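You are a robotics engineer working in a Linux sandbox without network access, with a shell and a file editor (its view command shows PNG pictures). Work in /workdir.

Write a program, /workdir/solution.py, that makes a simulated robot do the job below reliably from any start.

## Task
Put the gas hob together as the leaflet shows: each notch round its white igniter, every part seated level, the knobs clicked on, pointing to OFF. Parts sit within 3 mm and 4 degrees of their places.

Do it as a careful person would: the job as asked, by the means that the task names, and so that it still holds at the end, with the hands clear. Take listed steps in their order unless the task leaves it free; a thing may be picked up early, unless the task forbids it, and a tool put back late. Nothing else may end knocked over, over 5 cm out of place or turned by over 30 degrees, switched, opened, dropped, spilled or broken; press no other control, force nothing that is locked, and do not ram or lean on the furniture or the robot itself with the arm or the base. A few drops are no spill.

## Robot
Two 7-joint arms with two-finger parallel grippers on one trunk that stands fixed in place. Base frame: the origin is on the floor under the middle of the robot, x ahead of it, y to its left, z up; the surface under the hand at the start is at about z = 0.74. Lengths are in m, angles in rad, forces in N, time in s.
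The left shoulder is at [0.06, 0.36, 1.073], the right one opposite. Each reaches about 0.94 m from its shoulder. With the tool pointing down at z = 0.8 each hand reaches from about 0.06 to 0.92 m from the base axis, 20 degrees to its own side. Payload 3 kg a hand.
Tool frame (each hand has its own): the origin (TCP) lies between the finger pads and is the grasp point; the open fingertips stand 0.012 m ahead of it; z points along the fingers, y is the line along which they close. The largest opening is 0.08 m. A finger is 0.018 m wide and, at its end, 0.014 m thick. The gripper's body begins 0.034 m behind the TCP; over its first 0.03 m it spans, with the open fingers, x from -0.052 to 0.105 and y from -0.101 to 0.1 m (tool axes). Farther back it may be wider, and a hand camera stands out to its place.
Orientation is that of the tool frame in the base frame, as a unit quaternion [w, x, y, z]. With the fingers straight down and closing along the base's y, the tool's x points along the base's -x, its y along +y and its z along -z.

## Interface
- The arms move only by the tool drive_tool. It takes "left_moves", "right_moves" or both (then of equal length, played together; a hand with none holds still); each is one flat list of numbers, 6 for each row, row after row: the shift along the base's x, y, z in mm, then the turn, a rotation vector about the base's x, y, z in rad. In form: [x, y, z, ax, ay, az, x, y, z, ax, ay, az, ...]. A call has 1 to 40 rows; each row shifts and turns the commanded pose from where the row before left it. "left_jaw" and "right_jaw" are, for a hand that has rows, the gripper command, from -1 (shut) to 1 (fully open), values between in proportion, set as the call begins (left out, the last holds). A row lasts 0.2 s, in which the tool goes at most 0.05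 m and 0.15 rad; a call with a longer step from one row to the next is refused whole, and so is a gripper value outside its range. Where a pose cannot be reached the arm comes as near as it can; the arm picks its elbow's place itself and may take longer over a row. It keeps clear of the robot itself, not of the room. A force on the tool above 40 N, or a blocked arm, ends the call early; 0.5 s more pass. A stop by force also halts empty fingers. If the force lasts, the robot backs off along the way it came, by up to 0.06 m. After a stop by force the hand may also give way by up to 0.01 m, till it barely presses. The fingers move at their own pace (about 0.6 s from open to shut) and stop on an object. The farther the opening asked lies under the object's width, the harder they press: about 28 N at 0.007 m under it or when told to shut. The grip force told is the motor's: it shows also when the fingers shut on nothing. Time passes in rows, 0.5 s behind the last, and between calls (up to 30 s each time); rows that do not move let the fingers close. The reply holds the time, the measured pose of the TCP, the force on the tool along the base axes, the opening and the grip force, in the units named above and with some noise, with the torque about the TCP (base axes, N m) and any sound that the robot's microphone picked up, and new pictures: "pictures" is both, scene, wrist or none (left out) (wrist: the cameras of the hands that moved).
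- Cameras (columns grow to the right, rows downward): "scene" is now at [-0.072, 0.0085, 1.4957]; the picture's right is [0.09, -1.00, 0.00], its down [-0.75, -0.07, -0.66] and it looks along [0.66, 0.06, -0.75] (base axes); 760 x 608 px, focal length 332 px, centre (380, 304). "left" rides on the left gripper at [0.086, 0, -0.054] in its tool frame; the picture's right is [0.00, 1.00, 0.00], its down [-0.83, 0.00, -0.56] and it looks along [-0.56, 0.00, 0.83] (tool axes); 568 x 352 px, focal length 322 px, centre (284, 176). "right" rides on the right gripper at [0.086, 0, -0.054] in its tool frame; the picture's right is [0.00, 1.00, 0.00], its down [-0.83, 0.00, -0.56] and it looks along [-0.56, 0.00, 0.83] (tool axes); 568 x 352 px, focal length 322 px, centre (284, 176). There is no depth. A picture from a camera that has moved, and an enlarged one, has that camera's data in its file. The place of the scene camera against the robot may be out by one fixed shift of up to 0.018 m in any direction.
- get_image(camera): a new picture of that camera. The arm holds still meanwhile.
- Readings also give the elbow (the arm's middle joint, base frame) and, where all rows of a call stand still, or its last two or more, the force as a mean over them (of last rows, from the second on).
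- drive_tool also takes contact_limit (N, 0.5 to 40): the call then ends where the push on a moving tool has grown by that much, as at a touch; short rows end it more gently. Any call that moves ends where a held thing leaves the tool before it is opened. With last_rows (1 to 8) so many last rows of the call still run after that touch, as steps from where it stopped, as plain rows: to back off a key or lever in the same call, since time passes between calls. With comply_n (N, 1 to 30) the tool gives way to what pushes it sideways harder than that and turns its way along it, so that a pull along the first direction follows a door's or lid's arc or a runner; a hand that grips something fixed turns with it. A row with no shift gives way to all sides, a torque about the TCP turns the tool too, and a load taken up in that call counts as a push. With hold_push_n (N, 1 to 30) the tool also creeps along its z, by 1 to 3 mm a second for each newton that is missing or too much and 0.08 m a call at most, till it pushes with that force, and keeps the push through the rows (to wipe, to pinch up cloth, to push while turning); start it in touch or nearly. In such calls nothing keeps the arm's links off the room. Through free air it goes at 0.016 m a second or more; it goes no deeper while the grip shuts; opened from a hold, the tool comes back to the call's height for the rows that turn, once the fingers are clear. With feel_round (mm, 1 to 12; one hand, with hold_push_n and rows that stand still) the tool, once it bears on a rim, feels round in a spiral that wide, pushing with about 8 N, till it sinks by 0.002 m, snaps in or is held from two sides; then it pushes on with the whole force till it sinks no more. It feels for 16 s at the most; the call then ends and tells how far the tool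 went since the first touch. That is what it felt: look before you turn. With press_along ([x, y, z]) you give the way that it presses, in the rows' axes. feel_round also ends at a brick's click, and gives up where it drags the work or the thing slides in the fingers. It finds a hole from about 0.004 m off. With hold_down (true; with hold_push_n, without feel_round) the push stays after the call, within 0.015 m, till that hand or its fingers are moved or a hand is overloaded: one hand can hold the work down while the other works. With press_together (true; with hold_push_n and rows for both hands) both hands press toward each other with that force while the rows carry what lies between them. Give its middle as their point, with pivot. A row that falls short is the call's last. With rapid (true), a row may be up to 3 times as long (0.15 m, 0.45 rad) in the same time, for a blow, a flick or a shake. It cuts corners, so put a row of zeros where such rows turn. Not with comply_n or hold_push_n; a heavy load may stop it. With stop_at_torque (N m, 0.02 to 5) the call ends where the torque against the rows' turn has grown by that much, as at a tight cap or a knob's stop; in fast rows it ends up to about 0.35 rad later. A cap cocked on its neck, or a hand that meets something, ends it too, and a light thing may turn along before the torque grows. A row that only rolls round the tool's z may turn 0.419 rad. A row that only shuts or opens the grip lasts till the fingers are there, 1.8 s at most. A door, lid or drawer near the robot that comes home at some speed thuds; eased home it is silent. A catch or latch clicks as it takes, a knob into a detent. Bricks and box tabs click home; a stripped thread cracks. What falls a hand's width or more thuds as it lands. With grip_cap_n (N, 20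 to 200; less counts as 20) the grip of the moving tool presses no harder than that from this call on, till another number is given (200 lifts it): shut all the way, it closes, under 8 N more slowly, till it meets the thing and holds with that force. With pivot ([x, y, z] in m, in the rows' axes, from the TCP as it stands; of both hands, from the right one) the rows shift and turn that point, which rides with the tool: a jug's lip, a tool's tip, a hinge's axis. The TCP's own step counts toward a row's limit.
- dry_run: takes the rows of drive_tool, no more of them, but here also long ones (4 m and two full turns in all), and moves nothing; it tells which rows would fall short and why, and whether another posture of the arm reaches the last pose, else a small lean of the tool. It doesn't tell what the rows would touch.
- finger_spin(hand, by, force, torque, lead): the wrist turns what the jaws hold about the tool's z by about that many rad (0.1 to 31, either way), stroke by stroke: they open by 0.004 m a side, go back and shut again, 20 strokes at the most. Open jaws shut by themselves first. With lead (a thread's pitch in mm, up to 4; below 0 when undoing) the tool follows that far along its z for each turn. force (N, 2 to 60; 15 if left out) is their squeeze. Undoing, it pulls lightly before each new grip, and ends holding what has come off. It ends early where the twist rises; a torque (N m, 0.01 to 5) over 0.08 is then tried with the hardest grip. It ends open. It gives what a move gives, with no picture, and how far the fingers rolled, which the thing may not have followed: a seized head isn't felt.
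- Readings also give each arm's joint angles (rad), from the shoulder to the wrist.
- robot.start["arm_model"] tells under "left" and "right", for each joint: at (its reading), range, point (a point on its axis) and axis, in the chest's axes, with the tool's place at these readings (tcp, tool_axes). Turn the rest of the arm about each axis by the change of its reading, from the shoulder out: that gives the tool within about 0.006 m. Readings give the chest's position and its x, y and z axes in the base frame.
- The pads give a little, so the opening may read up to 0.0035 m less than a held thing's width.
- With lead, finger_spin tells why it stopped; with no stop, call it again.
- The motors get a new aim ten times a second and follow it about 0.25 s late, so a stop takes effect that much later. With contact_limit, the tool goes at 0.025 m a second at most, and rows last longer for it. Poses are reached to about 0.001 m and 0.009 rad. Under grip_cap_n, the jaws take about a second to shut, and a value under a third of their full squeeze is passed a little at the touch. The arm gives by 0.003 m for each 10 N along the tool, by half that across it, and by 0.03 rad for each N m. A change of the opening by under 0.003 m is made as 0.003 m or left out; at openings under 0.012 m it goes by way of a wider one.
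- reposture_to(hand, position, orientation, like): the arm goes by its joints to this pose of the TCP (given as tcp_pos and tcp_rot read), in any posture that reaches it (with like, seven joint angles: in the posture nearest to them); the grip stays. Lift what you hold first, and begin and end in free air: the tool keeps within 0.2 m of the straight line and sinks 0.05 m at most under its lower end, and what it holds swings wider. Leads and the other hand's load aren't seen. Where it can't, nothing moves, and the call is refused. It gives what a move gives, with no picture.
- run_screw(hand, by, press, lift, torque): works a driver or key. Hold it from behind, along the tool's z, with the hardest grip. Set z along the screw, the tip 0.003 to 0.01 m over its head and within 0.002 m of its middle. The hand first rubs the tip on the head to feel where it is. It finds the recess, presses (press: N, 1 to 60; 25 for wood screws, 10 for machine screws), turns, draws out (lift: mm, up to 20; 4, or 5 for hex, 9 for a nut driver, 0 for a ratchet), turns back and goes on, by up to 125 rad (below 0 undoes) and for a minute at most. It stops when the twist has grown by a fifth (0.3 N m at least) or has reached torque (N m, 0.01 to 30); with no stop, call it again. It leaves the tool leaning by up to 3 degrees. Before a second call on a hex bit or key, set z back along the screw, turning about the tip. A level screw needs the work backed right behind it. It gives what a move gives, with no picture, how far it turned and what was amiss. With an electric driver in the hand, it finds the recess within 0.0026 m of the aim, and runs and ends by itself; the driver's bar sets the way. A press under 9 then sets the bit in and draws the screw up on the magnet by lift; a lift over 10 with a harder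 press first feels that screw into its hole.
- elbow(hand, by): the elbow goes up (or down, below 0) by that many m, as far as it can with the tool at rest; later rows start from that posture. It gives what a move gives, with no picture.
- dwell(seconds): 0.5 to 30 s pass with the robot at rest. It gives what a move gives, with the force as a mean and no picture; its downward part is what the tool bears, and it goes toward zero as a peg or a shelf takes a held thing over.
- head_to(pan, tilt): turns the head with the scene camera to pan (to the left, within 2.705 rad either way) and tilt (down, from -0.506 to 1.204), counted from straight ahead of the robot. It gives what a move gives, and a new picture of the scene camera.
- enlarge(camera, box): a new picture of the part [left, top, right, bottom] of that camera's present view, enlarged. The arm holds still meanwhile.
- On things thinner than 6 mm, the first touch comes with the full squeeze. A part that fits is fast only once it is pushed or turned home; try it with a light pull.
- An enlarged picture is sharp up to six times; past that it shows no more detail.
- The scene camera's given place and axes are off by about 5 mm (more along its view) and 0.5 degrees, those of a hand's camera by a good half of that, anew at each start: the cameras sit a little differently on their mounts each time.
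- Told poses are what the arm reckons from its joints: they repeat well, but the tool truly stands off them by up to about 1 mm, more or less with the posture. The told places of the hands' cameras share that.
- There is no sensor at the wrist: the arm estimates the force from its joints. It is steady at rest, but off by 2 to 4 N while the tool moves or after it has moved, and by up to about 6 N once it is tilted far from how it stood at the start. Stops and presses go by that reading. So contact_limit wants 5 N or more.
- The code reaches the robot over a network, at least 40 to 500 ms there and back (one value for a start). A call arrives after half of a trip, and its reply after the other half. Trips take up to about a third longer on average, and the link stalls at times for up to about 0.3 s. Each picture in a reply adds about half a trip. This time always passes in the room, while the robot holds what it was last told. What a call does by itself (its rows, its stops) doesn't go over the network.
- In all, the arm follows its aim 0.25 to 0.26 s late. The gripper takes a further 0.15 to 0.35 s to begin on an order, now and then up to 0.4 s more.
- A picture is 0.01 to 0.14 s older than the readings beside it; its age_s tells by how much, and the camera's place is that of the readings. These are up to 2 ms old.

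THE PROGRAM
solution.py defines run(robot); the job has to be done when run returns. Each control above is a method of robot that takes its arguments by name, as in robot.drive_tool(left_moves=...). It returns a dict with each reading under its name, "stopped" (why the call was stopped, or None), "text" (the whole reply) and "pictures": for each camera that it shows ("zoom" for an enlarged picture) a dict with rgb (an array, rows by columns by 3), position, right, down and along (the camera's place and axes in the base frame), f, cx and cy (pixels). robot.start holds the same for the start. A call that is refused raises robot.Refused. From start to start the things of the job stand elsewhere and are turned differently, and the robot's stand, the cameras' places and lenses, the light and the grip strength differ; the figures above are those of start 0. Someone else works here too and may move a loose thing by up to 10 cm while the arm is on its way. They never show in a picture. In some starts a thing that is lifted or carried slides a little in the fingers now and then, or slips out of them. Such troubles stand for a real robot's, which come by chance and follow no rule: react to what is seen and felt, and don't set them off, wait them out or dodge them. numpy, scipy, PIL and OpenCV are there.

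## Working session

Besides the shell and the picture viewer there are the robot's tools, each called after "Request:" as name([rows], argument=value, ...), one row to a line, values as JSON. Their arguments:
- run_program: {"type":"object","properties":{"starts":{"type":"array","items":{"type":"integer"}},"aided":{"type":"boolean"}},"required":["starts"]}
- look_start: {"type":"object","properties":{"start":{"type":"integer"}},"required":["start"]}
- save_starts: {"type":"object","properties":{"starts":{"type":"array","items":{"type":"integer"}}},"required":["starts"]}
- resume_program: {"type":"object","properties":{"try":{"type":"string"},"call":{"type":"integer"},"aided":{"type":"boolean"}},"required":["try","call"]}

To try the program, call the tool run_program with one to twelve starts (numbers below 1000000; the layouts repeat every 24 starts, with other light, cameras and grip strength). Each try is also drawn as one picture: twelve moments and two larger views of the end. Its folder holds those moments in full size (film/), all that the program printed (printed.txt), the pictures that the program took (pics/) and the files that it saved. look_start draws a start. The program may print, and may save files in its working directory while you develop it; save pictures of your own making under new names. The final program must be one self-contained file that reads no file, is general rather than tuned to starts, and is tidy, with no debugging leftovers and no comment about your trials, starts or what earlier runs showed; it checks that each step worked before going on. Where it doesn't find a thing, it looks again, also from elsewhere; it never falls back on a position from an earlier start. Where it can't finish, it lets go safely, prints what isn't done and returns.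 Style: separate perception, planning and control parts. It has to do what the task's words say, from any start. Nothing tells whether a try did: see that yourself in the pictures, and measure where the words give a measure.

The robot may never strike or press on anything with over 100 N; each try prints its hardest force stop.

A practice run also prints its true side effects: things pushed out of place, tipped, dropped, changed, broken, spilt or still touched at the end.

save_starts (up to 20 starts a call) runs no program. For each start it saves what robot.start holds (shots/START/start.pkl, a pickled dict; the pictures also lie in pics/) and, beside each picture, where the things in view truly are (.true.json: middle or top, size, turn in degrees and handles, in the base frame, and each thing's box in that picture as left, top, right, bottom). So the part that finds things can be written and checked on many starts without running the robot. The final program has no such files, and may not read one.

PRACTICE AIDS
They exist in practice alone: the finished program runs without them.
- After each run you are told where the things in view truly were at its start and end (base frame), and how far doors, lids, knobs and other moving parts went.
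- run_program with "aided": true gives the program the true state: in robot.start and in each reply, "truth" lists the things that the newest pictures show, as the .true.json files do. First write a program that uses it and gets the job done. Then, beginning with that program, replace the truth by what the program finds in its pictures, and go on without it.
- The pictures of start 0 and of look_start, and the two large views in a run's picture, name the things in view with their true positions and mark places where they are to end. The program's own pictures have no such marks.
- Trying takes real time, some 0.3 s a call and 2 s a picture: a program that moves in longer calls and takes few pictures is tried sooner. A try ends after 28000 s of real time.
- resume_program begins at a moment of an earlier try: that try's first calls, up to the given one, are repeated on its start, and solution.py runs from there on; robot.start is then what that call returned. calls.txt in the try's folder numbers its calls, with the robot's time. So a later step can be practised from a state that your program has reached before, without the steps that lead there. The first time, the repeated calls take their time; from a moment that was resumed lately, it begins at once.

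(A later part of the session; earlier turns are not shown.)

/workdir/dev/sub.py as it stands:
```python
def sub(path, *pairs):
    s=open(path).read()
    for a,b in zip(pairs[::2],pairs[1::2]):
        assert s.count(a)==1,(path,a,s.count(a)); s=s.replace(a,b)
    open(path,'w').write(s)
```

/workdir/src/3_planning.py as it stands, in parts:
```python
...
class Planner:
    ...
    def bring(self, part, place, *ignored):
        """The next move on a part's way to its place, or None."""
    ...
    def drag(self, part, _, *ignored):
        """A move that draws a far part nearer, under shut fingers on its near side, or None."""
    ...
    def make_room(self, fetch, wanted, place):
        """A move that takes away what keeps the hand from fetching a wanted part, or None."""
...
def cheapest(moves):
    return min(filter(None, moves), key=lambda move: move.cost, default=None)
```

```bash
cd /workdir && ls && ls dev && wc -l src/* dev/src_031b/* && diff -r src dev/src_031b
```

```text
dev
pics
runs
shots
solution.py
src
start0
ba0.py
base.py
build.py
cal0.pkl
exp1.py
exp2.py
exp_drag.py
exp_flip.py
exp_flip1.py
exp_flip2.py
exp_hand.py
exp_touch.py
fallen_test.py
geo.py
lib.py
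litter_test.py
mont.py
mover_test.py
plan_test.py
refit.py
rep.sh
rz.py
src_022
src_025
src_031b
stats.py
sub.py
tail.py
tail_drop.py
which.py
worlds
worlds.py
   112 src/0_head.py
   420 src/1_kit.py
   564 src/2_perception.py
   332 src/3_planning.py
   182 src/4_control.py
   442 src/5_job.py
   112 dev/src_031b/0_head.py
   420 dev/src_031b/1_kit.py
   564 dev/src_031b/2_perception.py
   305 dev/src_031b/3_planning.py
   182 dev/src_031b/4_control.py
   429 dev/src_031b/5_job.py
  4064 total
diff -r src/3_planning.py dev/src_031b/3_planning.py
58,60d57
<     def bearing(self, pose):
<         return np.arctan2(*(pose[:3, 3] - self.shoulder)[1::-1])
< 
85c82
<         middle = self.bearing(pose) + self.mid_roll
---
>         middle = np.arctan2(*(pose[:3, 3] - self.shoulder)[1::-1]) + self.mid_roll
168,170d164
<     def nearer_side(self, pose):
<         return min(self.reaches, key=lambda side: self.reaches[side].stretch(pose))
< 
219c213,214
<         arms = [self.reaches[self.nearer_side(pose)] for pose in (part.pose, goal)]
---
>         arms = [min(self.reaches.values(), key=lambda reach: reach.stretch(pose))
>                 for pose in (part.pose, goal)]
244,262d238
<     def drag(self, part, _, *ignored):
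<         """A move that draws a far part nearer, under shut fingers on its near side, or None."""
<         kind, side = part.kind, self.nearer_side(part.pose)
<         reach, relief = self.reaches[side], Relief(self.world, part, *ignored)
<         back = reach.bearing(part.pose) + np.pi - yaw_of(part.pose)
<         aside = wrapped(back, kind.period) if kind.square else 0.0
<         grip, moves = Grip(0, 0, kind.face[1]), []
<         tool = (turn(z=back - aside) @ shift(kind.face[0] * MM) @ turn(z=aside)
<                 @ grip_pose(grip, 0, grip.lean))
<         for yaw, length in lattice(back + np.arange(-60, 61, 20) * DEG, [0.03, 0.05, 0.08]):
<             way = np.array([part.pose @ shift(step * np.cos(yaw), step * np.sin(yaw))
<                             for step in np.linspace(0, length, 9)])
<             cost = self.pose_costs(side, relief, way @ tool, grip).max()
<             if (np.isfinite(cost) and reach.stretch(part.pose) > 0.8
<                     and relief.clearance(way[1:], footprint(kind.shape), 4).min() > -3 * MM):
<                 moves.append(Move(cost + 100 * reach.stretch(way[-1]), side, part, grip, tool,
<                                   way[-1]))
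<         return cheapest(moves)
< 
287,291c263,264
<         for fetch in (self.bring, self.drag):
<             for parts in (at_hand, [part for part in wanted if part.strayed], wanted):
<                 if move := cheapest(fetch(part, place) for part in parts):
<                     return move
<             if move := self.make_room(fetch, wanted, place):
---
>         for parts in (at_hand, [part for part in wanted if part.strayed], wanted):
>             if move := cheapest(self.bring(part, place) for part in parts):
293c266
<         return None
---
>         return self.make_room(wanted, place)
295,296c268,269
<     def make_room(self, fetch, wanted, place):
<         """A move that takes away what keeps the hand from fetching a wanted part, or None."""
---
>     def make_room(self, wanted, place):
>         """A move that takes away what keeps the hand from one of the wanted parts, or None."""
300c273
<                 if (world.on_top(other) and fetch(part, place, other)
---
>                 if (world.on_top(other) and self.bring(part, place, other)
319c292
<         side = self.nearer_side(target)
---
>         side = min(self.reaches, key=lambda side: self.reaches[side].stretch(target))
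diff -r src/4_control.py dev/src_031b/4_control.py
172c172
<         like[[0, 6]] = sense * self.reach.bearing(goal)
---
>         like[[0, 6]] = sense * np.arctan2(*(goal[:3, 3] - self.reach.shoulder)[1::-1])
diff -r src/5_job.py dev/src_031b/5_job.py
340,349d339
<     def drag(self, arm, move):
<         """Presses on a part and draws it over the table; it is then looked for anew."""
<         arm.go(raised(move.grasp, 12 * MM))
<         self.world.lose(move.part)
<         if arm.approach(raised(move.grasp, -8 * MM), slow=20 * MM):
<             start = raised(arm.pose, -2.5 * MM)
<             end = shift(*difference(move.goal, move.part.pose)[:2]) @ start
<             arm.drive([*arm.rows(arm.pose, start, 1 * MM), *arm.rows(start, end, 5 * MM)])
<         arm.rise_to(0.85, 10 * MM)
< 
398,401c388,389
<         if not move.grip.width:
<             self.drag(arm, move)
<         elif move.part.kind.righted:
<             self.take(arm, move)
---
>         self.take(arm, move)
>         if move.part.kind.righted:
403,408c391,395
<         else:
<             self.take(arm, move)
<             self.put(move)
<             self.let_go()
<             if move.place:
<                 self.confirm(arm, move)
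---
>             return
>         self.put(move)
>         self.let_go()
>         if move.place:
>             self.confirm(arm, move)
```

```bash
cd /workdir && cp -r src dev/src_drag && cat > /tmp/ed.py <<'EOF'
import re
exec(open('dev/sub.py').read())
s=open('src/3_planning.py').read()
a=s.index('    def drag(self, part, _, *ignored):'); b=s.index('        return cheapest(moves)\n',a)+len('        return cheapest(moves)\n\n')
s=s[:a]+s[b:]
open('src/3_planning.py','w').write(s)
sub('src/3_planning.py','''        for fetch in (self.bring, self.drag):
            for parts in (at_hand, [part for part in wanted if part.strayed], wanted):
                if move := cheapest(fetch(part, place) for part in parts):
                    return move
            if move := self.make_room(fetch, wanted, place):
                return move
        return None
''','''        for parts in (at_hand, [part for part in wanted if part.strayed], wanted):
            if move := cheapest(self.bring(part, place) for part in parts):
                return move
        return self.make_room(wanted, place)
''','''    def make_room(self, fetch, wanted, place):
        """A move that takes away what keeps the hand from fetching a wanted part, or None."""''','''    def make_room(self, wanted, place):
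        """A move that takes away what keeps the hand from one of the wanted parts, or None."""''','fetch(part, place, other)','self.bring(part, place, other)')
EOF
python3 /tmp/ed.py; cp dev/src_031b/5_job.py src/5_job.py; diff -r src dev/src_031b; cat src/0_head.py src/1_kit.py
```

```text
diff -r src/3_planning.py dev/src_031b/3_planning.py
58,60d57
<     def bearing(self, pose):
<         return np.arctan2(*(pose[:3, 3] - self.shoulder)[1::-1])
< 
85c82
<         middle = self.bearing(pose) + self.mid_roll
---
>         middle = np.arctan2(*(pose[:3, 3] - self.shoulder)[1::-1]) + self.mid_roll
168,170d164
<     def nearer_side(self, pose):
<         return min(self.reaches, key=lambda side: self.reaches[side].stretch(pose))
< 
219c213,214
<         arms = [self.reaches[self.nearer_side(pose)] for pose in (part.pose, goal)]
---
>         arms = [min(self.reaches.values(), key=lambda reach: reach.stretch(pose))
>                 for pose in (part.pose, goal)]
297c292
<         side = self.nearer_side(target)
---
>         side = min(self.reaches, key=lambda side: self.reaches[side].stretch(target))
diff -r src/4_control.py dev/src_031b/4_control.py
172c172
<         like[[0, 6]] = sense * self.reach.bearing(goal)
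---
>         like[[0, 6]] = sense * np.arctan2(*(goal[:3, 3] - self.reach.shoulder)[1::-1])
"""Puts a three-burner gas hob together in the order of its leaflet.

The file has five parts: the shapes of the kit and of the hand, perception,
planning, control, and the job that ties them together. Lengths are in metres
unless a name or a comment says millimetres; poses are 4 x 4 matrices.
"""
from collections import Counter
from contextlib import suppress
from dataclasses import dataclass
from functools import lru_cache, partial

import cv2
import numpy as np
from scipy import ndimage
from scipy.optimize import least_squares
from scipy.spatial.distance import cdist
from scipy.spatial.transform import Rotation
from scipy.stats import qmc

MM = 0.001
DEG = np.pi / 180
FULL, QUARTER = 360 * DEG, 90 * DEG
UP = np.array([0.0, 0.0, 1.0])


def shift(x=0.0, y=0.0, z=0.0):
    pose = np.eye(4)
    pose[:3, 3] = x, y, z
    return pose


def turn(x=0.0, y=0.0, z=0.0):
    pose = np.eye(4)
    pose[:3, :3] = Rotation.from_rotvec([x, y, z]).as_matrix()
    return pose


def inverse(pose):
    return np.linalg.inv(pose)


def apply(poses, points):
    """Points moved by a pose, or by each of many poses."""
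    if poses.ndim == 2:
        return np.asarray(points) @ poses[:3, :3].T + poses[:3, 3]
    return points @ poses[..., :3, :3].swapaxes(-1, -2) + poses[..., None, :3, 3]


def raised(pose, height):
    return shift(z=height) @ pose


def nudged(pose, step):
    """The pose shifted by step[:3] and turned about its origin by step[3:], in base axes."""
    result = turn(*step[3:]) @ pose
    result[:3, 3] = pose[:3, 3] + step[:3]
    return result


def difference(goal, pose):
    """The step that nudges pose onto goal."""
    rotation = Rotation.from_matrix(goal[:3, :3] @ pose[:3, :3].T)
    return np.r_[goal[:3, 3] - pose[:3, 3], rotation.as_rotvec()]


def yaw_of(pose):
    return np.arctan2(pose[1, 0] - pose[0, 1], pose[0, 0] + pose[1, 1])


def tilt_of(pose):
    return np.arccos(np.clip(pose[2, 2], -1, 1))


def levelled(pose):
    return shift(*pose[:3, 3]) @ turn(z=yaw_of(pose))


def distance(a, b):
    """How far apart poses are, seen from above."""
    return np.linalg.norm(a[..., :2, 3] - b[..., :2, 3], axis=-1)


def unit(vectors):
    return vectors / (np.linalg.norm(vectors, axis=-1, keepdims=True) + 1e-12)


def capped(vector, most):
    """The vector, shortened to that length if it is longer."""
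    return vector * most / max(most, np.linalg.norm(vector))


def dot(a, b):
    return (a * b).sum(-1, keepdims=True)


def wrapped(angle, period=FULL):
    return (angle + period / 2) % period - period / 2


def lattice(*ticks):
    return np.stack(np.meshgrid(*ticks), -1).reshape(-1, len(ticks))


def spread_out(poses, rating, gap, count):
    """The poses with the lowest ratings that are at least a gap apart."""
    rating, chosen = np.array(rating, float), []
    while len(chosen) < count and np.isfinite(rating).any():
        chosen.append(poses[rating.argmin()])
        rating[distance(poses, chosen[-1]) < gap] = np.inf
    return chosen


# ---------------------------------------------------------------------------
# Shapes of the kit and of the hand
# ---------------------------------------------------------------------------

class Shape:
    """Solids (boxes and turned bodies) and the edges that show on them; built in mm."""

    def __init__(self):
        self.points = np.zeros((0, 3))
        self.tangents = np.zeros((0, 3))
        self.rounded = np.zeros(0, bool)
        self.boxes = []
        self.lathes = []

    def add_edges(self, points, tangents, rounded=False):
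        """A rounded edge shows only where it is the outline of the shape."""
        self.points = np.r_[self.points, points * MM]
        self.tangents = np.r_[self.tangents, tangents]
        self.rounded = np.r_[self.rounded, np.broadcast_to(rounded, len(points))]
        return self

    def circles(self, *circles, at=(0, 0), gap=0, rounded=False):
        """Circles (radius, height), each broken by a gap of that width on its -x side."""
        for radius, height in circles:
            count = int(np.clip(4 * radius, 20, 120))
            angle = (np.arange(count) + 0.5) * 2 * np.pi / count
            cos, sin = np.cos(angle), np.sin(angle)
            keep = (cos > 0) | (abs(radius * sin) >= gap / 2)
            points = np.c_[at[0] + radius * cos, at[1] + radius * sin, np.full(count, height)]
            self.add_edges(points[keep], np.c_[-sin, cos, 0 * cos][keep], rounded)
        return self

    def line(self, start, end, spacing=2.5):
        start, span = np.array(start, float), np.subtract(end, start)
        length = np.linalg.norm(span)
        count = max(2, round(length / spacing))
        share = (np.arange(count)[:, None] + 0.5) / count
        return self.add_edges(start + share * span, np.tile(span / length, (count, 1)))

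    def box(self, low, high):
        self.boxes.append((np.array(low) * MM, np.array(high) * MM, np.eye(4)))
        return self

    def lathe(self, top, bottom=None, at=(0, 0)):
        """A turned body between two outlines of (radius, height), listed from the axis out."""
        top = np.array(top, float) * MM
        bottom = top[[0, -1]] * [1, 0] if bottom is None else np.array(bottom, float) * MM
        self.lathes.append((np.array(at) * MM, top.T, bottom.T))
        return self

    def repeated(self, yaws):
        """The edges and boxes of this shape, once at each of the turns."""
        shape, turns = Shape(), [turn(z=yaw) for yaw in yaws]
        shape.add_edges(np.concatenate([apply(t, self.points / MM) for t in turns]),
                        np.concatenate([apply(t, self.tangents) for t in turns]))
        shape.boxes = [(low, high, t @ frame) for t in turns for low, high, frame in self.boxes]
        return shape

    def marked(self, mark):
        """This shape with the edges of another added."""
        shape = Shape().add_edges(self.points / MM, self.tangents, self.rounded)
        shape.boxes, shape.lathes = self.boxes, self.lathes
        return shape.add_edges(mark.points / MM, mark.tangents)

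    @property
    def radius(self):
        return np.hypot(*self.points[:, :2].T).max()

    @property
    def height(self):
        return self.points[:, 2].max()

    def span(self, points):
        """The lowest and highest z of the solids over points of the xy plane; infinite if none."""
        lows, highs = [], []
        for low, high, frame in self.boxes:
            local = points @ frame[:2, :2]
            inside = ((local >= low[:2]) & (local <= high[:2])).all(-1)
            lows.append(np.where(inside, low[2], np.inf))
            highs.append(np.where(inside, high[2], -np.inf))
        for at, top, bottom in self.lathes:
            r = np.linalg.norm(points - at, axis=-1)
            lows.append(np.interp(r, *bottom, left=np.inf, right=np.inf))
            highs.append(np.interp(r, *top, left=-np.inf, right=-np.inf))
        return np.min(lows, axis=0), np.max(highs, axis=0)

    def shown(self, eye):
        """Which points of the edges show to an eye."""
        shown, rounded = ~self.hides(self.points, eye), self.points[self.rounded]
        shown[self.rounded] &= ~self.hides(rounded, 2 * rounded - eye)
        return shown

    def hides(self, points, eye):
        """Which of the points lie behind a solid as seen from the eye."""
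        rays = eye - points
        length = np.linalg.norm(rays, axis=1)
        rays /= length[:, None]
        rays[abs(rays) < 1e-9] = 1e-9
        hidden = np.zeros(len(points), bool)
        for low, high, frame in self.boxes:
            origin, way = points @ frame[:3, :3], rays @ frame[:3, :3] + 1e-12
            a, b = (low + 0.3 * MM - origin) / way, (high - 0.3 * MM - origin) / way
            enter, leave = np.minimum(a, b).max(1), np.maximum(a, b).min(1)
            hidden |= (leave > np.maximum(enter, 0.5 * MM)) & (enter < length)
        for at, top, bottom in self.lathes:
            a = (bottom[1].min() - points[:, 2]) / rays[:, 2]
            b = (top[1].max() - points[:, 2]) / rays[:, 2]
            enter = np.maximum(np.minimum(a, b), 0.7 * MM)
            leave = np.minimum(np.maximum(a, b), length)
            entry = points[:, :2] + enter[:, None] * rays[:, :2] - at
            near = (leave > enter) & (np.hypot(*entry.T) < top[0, -1] + leave - enter)
            march = enter[near, None] + (leave - enter)[near, None] * np.linspace(0, 1, 20) ** 1.5
            probe = points[near, None] + march[..., None] * rays[near, None]
            r, z = np.hypot(probe[..., 0] - at[0], probe[..., 1] - at[1]), probe[..., 2]
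            hidden[near] |= ((z < np.interp(r, *top, left=-1, right=-1) - 0.1 * MM)
                             & (z > np.interp(r, *bottom))).any(1)
        return hidden


TABLE_GUESS = 0.74
WORKTOP = (0.25, -0.8), (1.15, 1.0)
NOTCH = 9.6
PLATE = (208, 218.5, 40)
SEATS = {"wok": (85, 100, 62, 96), "large": (105, -115, 38, 81), "small": (-95, -115, 31, 81)}
SPINDLES = [(-150, 170), (-150, 100), (-150, 30)]
BURNER_DOTS = [(-31.6, 5.4), (-29.5, -3.5), (-35.2, -3.5)]
IGNITER_TURN = 11.3 * DEG


def wok_base_shape():
    return (Shape().circles((62, 10.4), (60, 12), gap=NOTCH + 2)
            .circles((39, 18.3), (37.5, 20), (35.5, 20), (15, 24), (10, 24), (15, 12))
            .lathe([(0, 12), (60, 12), (62, 10.4)])
            .lathe([(35.5, 20), (37.5, 20), (39, 18.3)], [(35.5, 12), (39, 12)])
            .lathe([(9, 23), (10, 24), (15, 24)], [(9, 12), (15, 12)]))


def crown_shape(r):
    return (Shape().circles((r, 8.4), (r - 2, 10), gap=NOTCH + 2)
            .circles((r - 8, 20), (r - 12, 20), (7, 13))
            .lathe([(0, 13), (r - 13, 13), (r - 13, 19), (r - 12, 20), (r - 8, 20),
                    (r - 8, 10), (r - 2, 10), (r, 8.4)],
                   [(0, 8.5), (r - 8.2, 8.5), (r - 8.2, 0), (r, 0)]))


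def upturned_crown_shape(r):
    return (Shape().circles((r, 20), (r, 11.6), (r - 8.2, 20), (r - 7.8, 11.5))
            .lathe([(0, 11.5), (r - 8.2, 11.5), (r - 8.2, 20), (r, 20)],
                   [(0, 0), (r - 8, 0), (r - 8, 10), (r, 11.6)]))


def notch_shape(radius, height):
    """The sides of the rim notch that takes the igniter; it opens towards -x."""
    shape, half = Shape(), NOTCH / 2
    mouth = -np.sqrt(radius ** 2 - half ** 2)
    for y in (-half, half):
        shape.line((7.3 - radius, y, height), (mouth + 2, y, height), 0.4)
        shape.line((mouth + 2, y, height), (mouth, y, height - 1.6), 0.7)
        shape.line((mouth, y, 0.5), (mouth, y, height - 2), 1.2)
    return shape


def flame_ring_shape():
    return (Shape().circles((54, 16), (54, 0), (41, 16))
            .lathe([(40, 15), (41, 16), (54, 16)]))


def inner_crown_shape():
    return (Shape().circles((19, 19), (19, 8), (13, 19))
            .lathe([(0, 13), (12, 13), (12, 18), (13, 19), (19, 19)],
                   [(0, 0), (8, 0), (8, 8), (19, 8)]))


def upturned_inner_crown_shape():
    return (Shape().circles((19, 0), (19, 11), (8.2, 11), (8.2, 16.6), (7, 19))
            .lathe([(0, 19), (7, 19), (8.2, 16.6), (8.2, 11), (19, 11)]))


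def ring_cap_shape():
    return (Shape().circles((56, 9), (56, 5), (54, 11), (37, 11), (35, 9))
            .lathe([(35, 9), (37, 11), (54, 11), (56, 9)], [(35, 0), (40, 0), (40, 5), (56, 5)]))


def upturned_ring_cap_shape():
    return (Shape().circles((56, 4.8), (56, 2), (39.4, 4.8), (38.9, 11), (35.4, 11))
            .lathe([(35.4, 11), (38.9, 11), (39.4, 4.8), (56, 4.8)], [(35.4, 0), (54, 0), (56, 2)]))


def cap_shape(r):
    return (Shape().circles((r, 9.5), (r, 6.2)).circles((r - 1.8, 11.3), rounded=True)
            .lathe([(0, 12), (r / 2, 11.8), (r - 1.8, 11.3), (r, 9.5)],
                   [(0, 0), (r - 11, 0), (r - 9.7, 6.2), (r, 6.2)]))


def upturned_cap_shape(r):
    return (Shape().circles((r, 2.4), (r, 5.4), (r - 9.7, 5.4), (r - 9.7, 10))
            .lathe([(0, 12), (r - 11.5, 12), (r - 9.7, 10), (r - 9.7, 5.4), (r, 5.4)],
                   [(0, 0), (r - 2, 0.7), (r, 2.4)]))


def bezel_shape():
    return (Shape().circles((23, 0), (23, 7), (22.2, 8), (9.25, 8))
            .lathe([(9.25, 8), (22.2, 8), (23, 7)]))


def knob_shape():
    return (Shape().circles((19, 0), (17.4, 20.5), (16, 22.5))
            .lathe([(0, 22.5), (16, 22.5), (17.4, 20.5), (19, 0)]))


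def upturned_knob_shape():
    return (Shape().circles((19, 22.5), (3, 22.5), (17.4, 2))
            .lathe([(0, 22.5), (19, 22.5)], [(0, 0), (16, 0), (17.4, 2), (19, 22.5)]))


def pointer_shape():
    """The white line on a knob; it points towards +x."""
    shape = Shape()
    for y in (-1.4, 1.4):
        shape.line((2, y, 22.8), (16.5, y, 22.8), 0.7)
    return shape


def support_shape(half, tip):
    """A square frame on four feet, with an arm that reaches in from each side."""
    shape, outer, inner = Shape(), half + 3.8, half - 3.8
    for x in (outer, inner):
        for z in (9.5, 17):
            shape.line((x, -x, z), (x, x, z), 4)
    for y in (-3.35, 3.35):
        shape.line((tip, y, 55), (half + 3, y, 55))
        shape.line((tip, y, 48), (inner, y, 48))
        shape.line((half + 3, y, 17), (half + 3, y, 55))
        shape.line((inner, y, 17), (inner, y, 48))
    shape.line((tip, -3.35, 55), (tip, 3.35, 55), 1.5)
    shape.box((inner, -outer, 9.5), (outer, outer, 17))
    shape.box((tip, -3.35, 48), (half + 3, 3.35, 55))
    shape.box((inner, -3.35, 16), (half + 3, 3.35, 49))
    shape.box((half - 5, half - 5, 0), (half + 5, half + 5, 10))
    return shape.repeated(QUARTER * np.arange(4))


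def coffee_ring_shape():
    """The slots on its underside lie along x and y."""
    return Shape().circles((40.6, 12), (36, 12)).lathe([(36, 12), (40.6, 12), (41, 11.4)])


def spoke_shape():
    """The spokes of the coffee ring, halfway between its slots."""
    shape = Shape()
    for y in (-1.8, 1.8):
        shape.line(*apply(turn(z=45 * DEG), [(11.2, y, 12), (36, y, 12)]), 1.5)
    return shape.repeated(QUARTER * np.arange(4))


def hob_shape():
    """The hob, with its origin in the middle of the plate's top and the knobs towards -x."""
    shape, (x, y, depth) = Shape(), PLATE
    shape.box((-x, -y, -depth), (x, y, 0))
    for x, y, r, half in SEATS.values():
        shape.circles((r - 4.75, 0), (r - 9, 8.1), (r - 10.4, 9.6), (r - 14, 9.6),
                      (r - 17.9, 2.9), at=(x, y))
        shape.lathe([(0, 2.9), (r - 17.9, 2.9), (r - 14, 9.6), (r - 10.4, 9.6), (r - 9, 8.1),
                     (r - 4.75, 0)], at=(x, y))
        shape.lathe([(0, 18.3), (2.5, 18.3)], at=(x - (r - 3.5) * np.cos(IGNITER_TURN),
                                                  y - (r - 3.5) * np.sin(IGNITER_TURN)))
        for at in [(x + dx, y + dy) for dx in (-half, half) for dy in (-half, half)]:
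            shape.circles((6.4, 3), (8.4, 2), (8.4, 0), at=at)
            shape.lathe([(6.4, 3), (7.5, 3), (8.4, 2)], at=at)
    for (x, y), (dx, dy) in zip(SPINDLES, BURNER_DOTS):
        shape.circles((8.3, 0), (8.3, 5.4), (7.1, 7.3), (2.8, 20.6), at=(x, y))
        shape.circles((3, 0), at=(x + 31, y)).circles((2, 0), at=(x + dx, y + dy))
        shape.lathe([(0, 21.6), (2.8, 20.6), (3, 7.3), (7.1, 7.3), (8.3, 5.4)], at=(x, y))
    return shape


def plate_rim_shape():
    """The rounded rim of the plate: it shows from afar, but too vaguely for fine measures."""
    shape, (x, y, _) = Shape(), PLATE
    for sign in (-1, 1):
        shape.line((sign * x, -y, 0), (sign * x, y, 0), 6)
        shape.line((-x, sign * y, 0), (x, sign * y, 0), 6)
    return shape


def leaflet_shape():
    """The leaflet on its folded stand, with its origin in the middle of its lower edge."""
    shape, corners = Shape(), [(0, 211, 0), (0, -211, 0), (148, -211, 263), (148, 211, 263)]
    for k in range(4):
        shape.line(corners[k - 1], corners[k], 8)
    for x in range(0, 148, 15):
        shape.box((x + 1, -211, 0), (300 - x, 211, (x + 15) * 263 / 148))
    return shape


def hand_shape(opening):
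    """The fingers and the gripper's body in the tool frame, as they block the view."""
    shape, half = Shape().box((-22, -102, -100), (22, 102, -34)), opening / MM / 2
    for side in (-1, 1):
        for width, thickness, back, front in ((9.7, 15, -8, 12.7), (11, 20, -18, -6),
                                              (12, 27, -35, -16)):
            near, far = sorted((side * (half - 0.5), side * (half + thickness)))
            shape.box((-width, near, back), (width, far, front))
    return shape


HOB, LEAFLET = hob_shape(), leaflet_shape()


@dataclass(frozen=True, eq=False)
class Grip:
    """A way to hold a kind of part; lengths in mm."""
    width: float            # the opening that holds it
    free: float             # the opening that clears it; less than width where the fingers spread
    tips: float             # the height of the fingertips over its foot
    offset: float = 0       # from its axis to the TCP, along the closing line
    step: float = 15 * DEG  # between the ways round the axis that it can be taken
    lean: float = 45 * DEG  # the most that the tool may lean about the closing line

    @property
    def squeeze(self):
        """The opening to ask for."""
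        return 0 if self.free > self.width else self.width + 8


@dataclass(frozen=True, eq=False)
class Kind:
    name: str
    shape: Shape
    tone: str               # black, grey, brass or mirror
    face: tuple             # radius and height (mm) where that tone shows
    grips: list             # the surest first
    period: float = 0       # the turn after which it looks the same; 0 for any
    mark: Shape = None      # what shows the turn of a round part
    righted: object = None  # for a part that lies upside down, its kind the right way up

    @property
    def proper(self):
        return self.righted or self

    @property
    def square(self):
        return bool(self.period) and self.mark is None


WOK_BASE = Kind("wok burner base", wok_base_shape(), "grey", (48, 12),
                [Grip(30, 36, 14, lean=15 * DEG)], FULL, notch_shape(62, 12))
LARGE_CROWN = Kind("large burner crown", crown_shape(38), "grey", (28, 20),
                   [Grip(60, 72, 12)], FULL, notch_shape(38, 10))
SMALL_CROWN = Kind("small burner crown", crown_shape(31), "grey", (21, 20),
                   [Grip(46, 58, 12)], FULL, notch_shape(31, 10))
FLAME_RING = Kind("brass flame ring", flame_ring_shape(), "brass", (47.5, 16),
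                  [Grip(14.5, 26, 2, offset=47), Grip(14.5, 24, 9, offset=47, lean=8 * DEG)])
INNER_CROWN = Kind("brass inner crown", inner_crown_shape(), "brass", (16, 19),
                   [Grip(38, 47, 8.5)])
RING_CAP = Kind("black ring cap", ring_cap_shape(), "black", (45.5, 11),
                [Grip(21.5, 34, 1.5, offset=45, lean=30 * DEG),
                 Grip(21.5, 25, 2, offset=45, lean=15 * DEG)])
WOK_CAP = Kind("wok burner cap", cap_shape(20.8), "black", (14, 11),
               [Grip(42, 52, 1.5), Grip(42, 50, 4.5, lean=8 * DEG)])
LARGE_CAP = Kind("large burner cap", cap_shape(33.8), "black", (26, 10.5), [Grip(68, 80, 1.5)])
SMALL_CAP = Kind("small burner cap", cap_shape(26.8), "black", (20, 10.5), [Grip(54, 66, 1.5)])
BEZEL = Kind("knob bezel", bezel_shape(), "mirror", (16, 8), [Grip(45.5, 56, 1.5)])
KNOB = Kind("control knob", knob_shape(), "black", (10, 22.5),
            [Grip(36.5, 48, 7)], FULL, pointer_shape())
LARGE_SUPPORT = Kind("large pan support", support_shape(96, 29.7), "black", (60, 55),
                     [Grip(34.5, 22, 46, step=QUARTER, lean=30 * DEG)], QUARTER)
SMALL_SUPPORT = Kind("small pan support", support_shape(81, 20), "black", (50, 55),
                     [Grip(14.5, 4, 44, step=QUARTER, lean=30 * DEG)], QUARTER)
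COFFEE_RING = Kind("coffee pot ring", coffee_ring_shape(), "mirror", (38.3, 12),
                   [Grip(6, 16, 1.5, offset=38.3, step=QUARTER, lean=30 * DEG),
                    Grip(6, 16, 6.5, offset=38.3, step=QUARTER, lean=8 * DEG)],
                   QUARTER, spoke_shape())
UPTURNED = {kind: Kind(f"upturned {kind.name}", shape, kind.tone, face, [grip], righted=kind)
            for kind, shape, face, grip in (
                (LARGE_CROWN, upturned_crown_shape(38), (34, 20), Grip(76, 80, 9)),
                (SMALL_CROWN, upturned_crown_shape(31), (27, 20), Grip(62, 74, 9)),
                (INNER_CROWN, upturned_inner_crown_shape(), (14, 11), Grip(38, 47, 1.5)),
                (RING_CAP, upturned_ring_cap_shape(), (48, 4.8), Grip(21.5, 34, 1.5, offset=45)),
                (WOK_CAP, upturned_cap_shape(20.8), (16, 5.4), Grip(42, 52, 1)),
                (LARGE_CAP, upturned_cap_shape(33.8), (29, 5.4), Grip(68, 80, 1)),
                (SMALL_CAP, upturned_cap_shape(26.8), (22, 5.4), Grip(54, 66, 1)),
                (KNOB, upturned_knob_shape(), (12, 22.5), Grip(38, 48, 7)))}


@dataclass(frozen=True, eq=False)
class Place:
    """Where a part belongs: its pose on the hob, and the place of the part that locates it."""
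    name: str
    kind: Kind
    pose: np.ndarray
    base: object = None


def leaflet_steps():
    """The places, in the order in which the leaflet fills them."""
    def on_hob(name, kind, at, height, yaw=0.0):
        return Place(name, kind, shift(at[0] * MM, at[1] * MM, height * MM) @ turn(z=yaw))

    def on(base, kind, height):
        return Place(kind.name, kind, base.pose @ shift(z=height * MM), base)

    wok, large, small = [on_hob(kind.name, kind, SEATS[seat], 2, IGNITER_TURN) for seat, kind
                         in zip(SEATS, (WOK_BASE, LARGE_CROWN, SMALL_CROWN))]
    ring, inner = on(wok, FLAME_RING, 12), on(wok, INNER_CROWN, 16)
    caps = [on(ring, RING_CAP, 11), on(inner, WOK_CAP, 13),
            on(large, LARGE_CAP, 14), on(small, SMALL_CAP, 14)]
    sides = list(zip(("left", "middle", "right"), SPINDLES))
    bezels = [on_hob(f"{side} bezel", BEZEL, at, 0) for side, at in sides]
    knobs = [on_hob(f"{side} knob", KNOB, at, 8) for side, at in sides]
    supports = [on_hob(f"pan support of the {seat} burner", kind, SEATS[seat], 0) for seat, kind
                in zip(SEATS, (LARGE_SUPPORT, SMALL_SUPPORT, SMALL_SUPPORT))]
    return [wok, large, small, ring, inner, *caps, *bezels, *knobs, *supports,
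            on(supports[-1], COFFEE_RING, 49)]


PLACES = leaflet_steps()
KINDS = list(dict.fromkeys(place.kind for place in PLACES))
```

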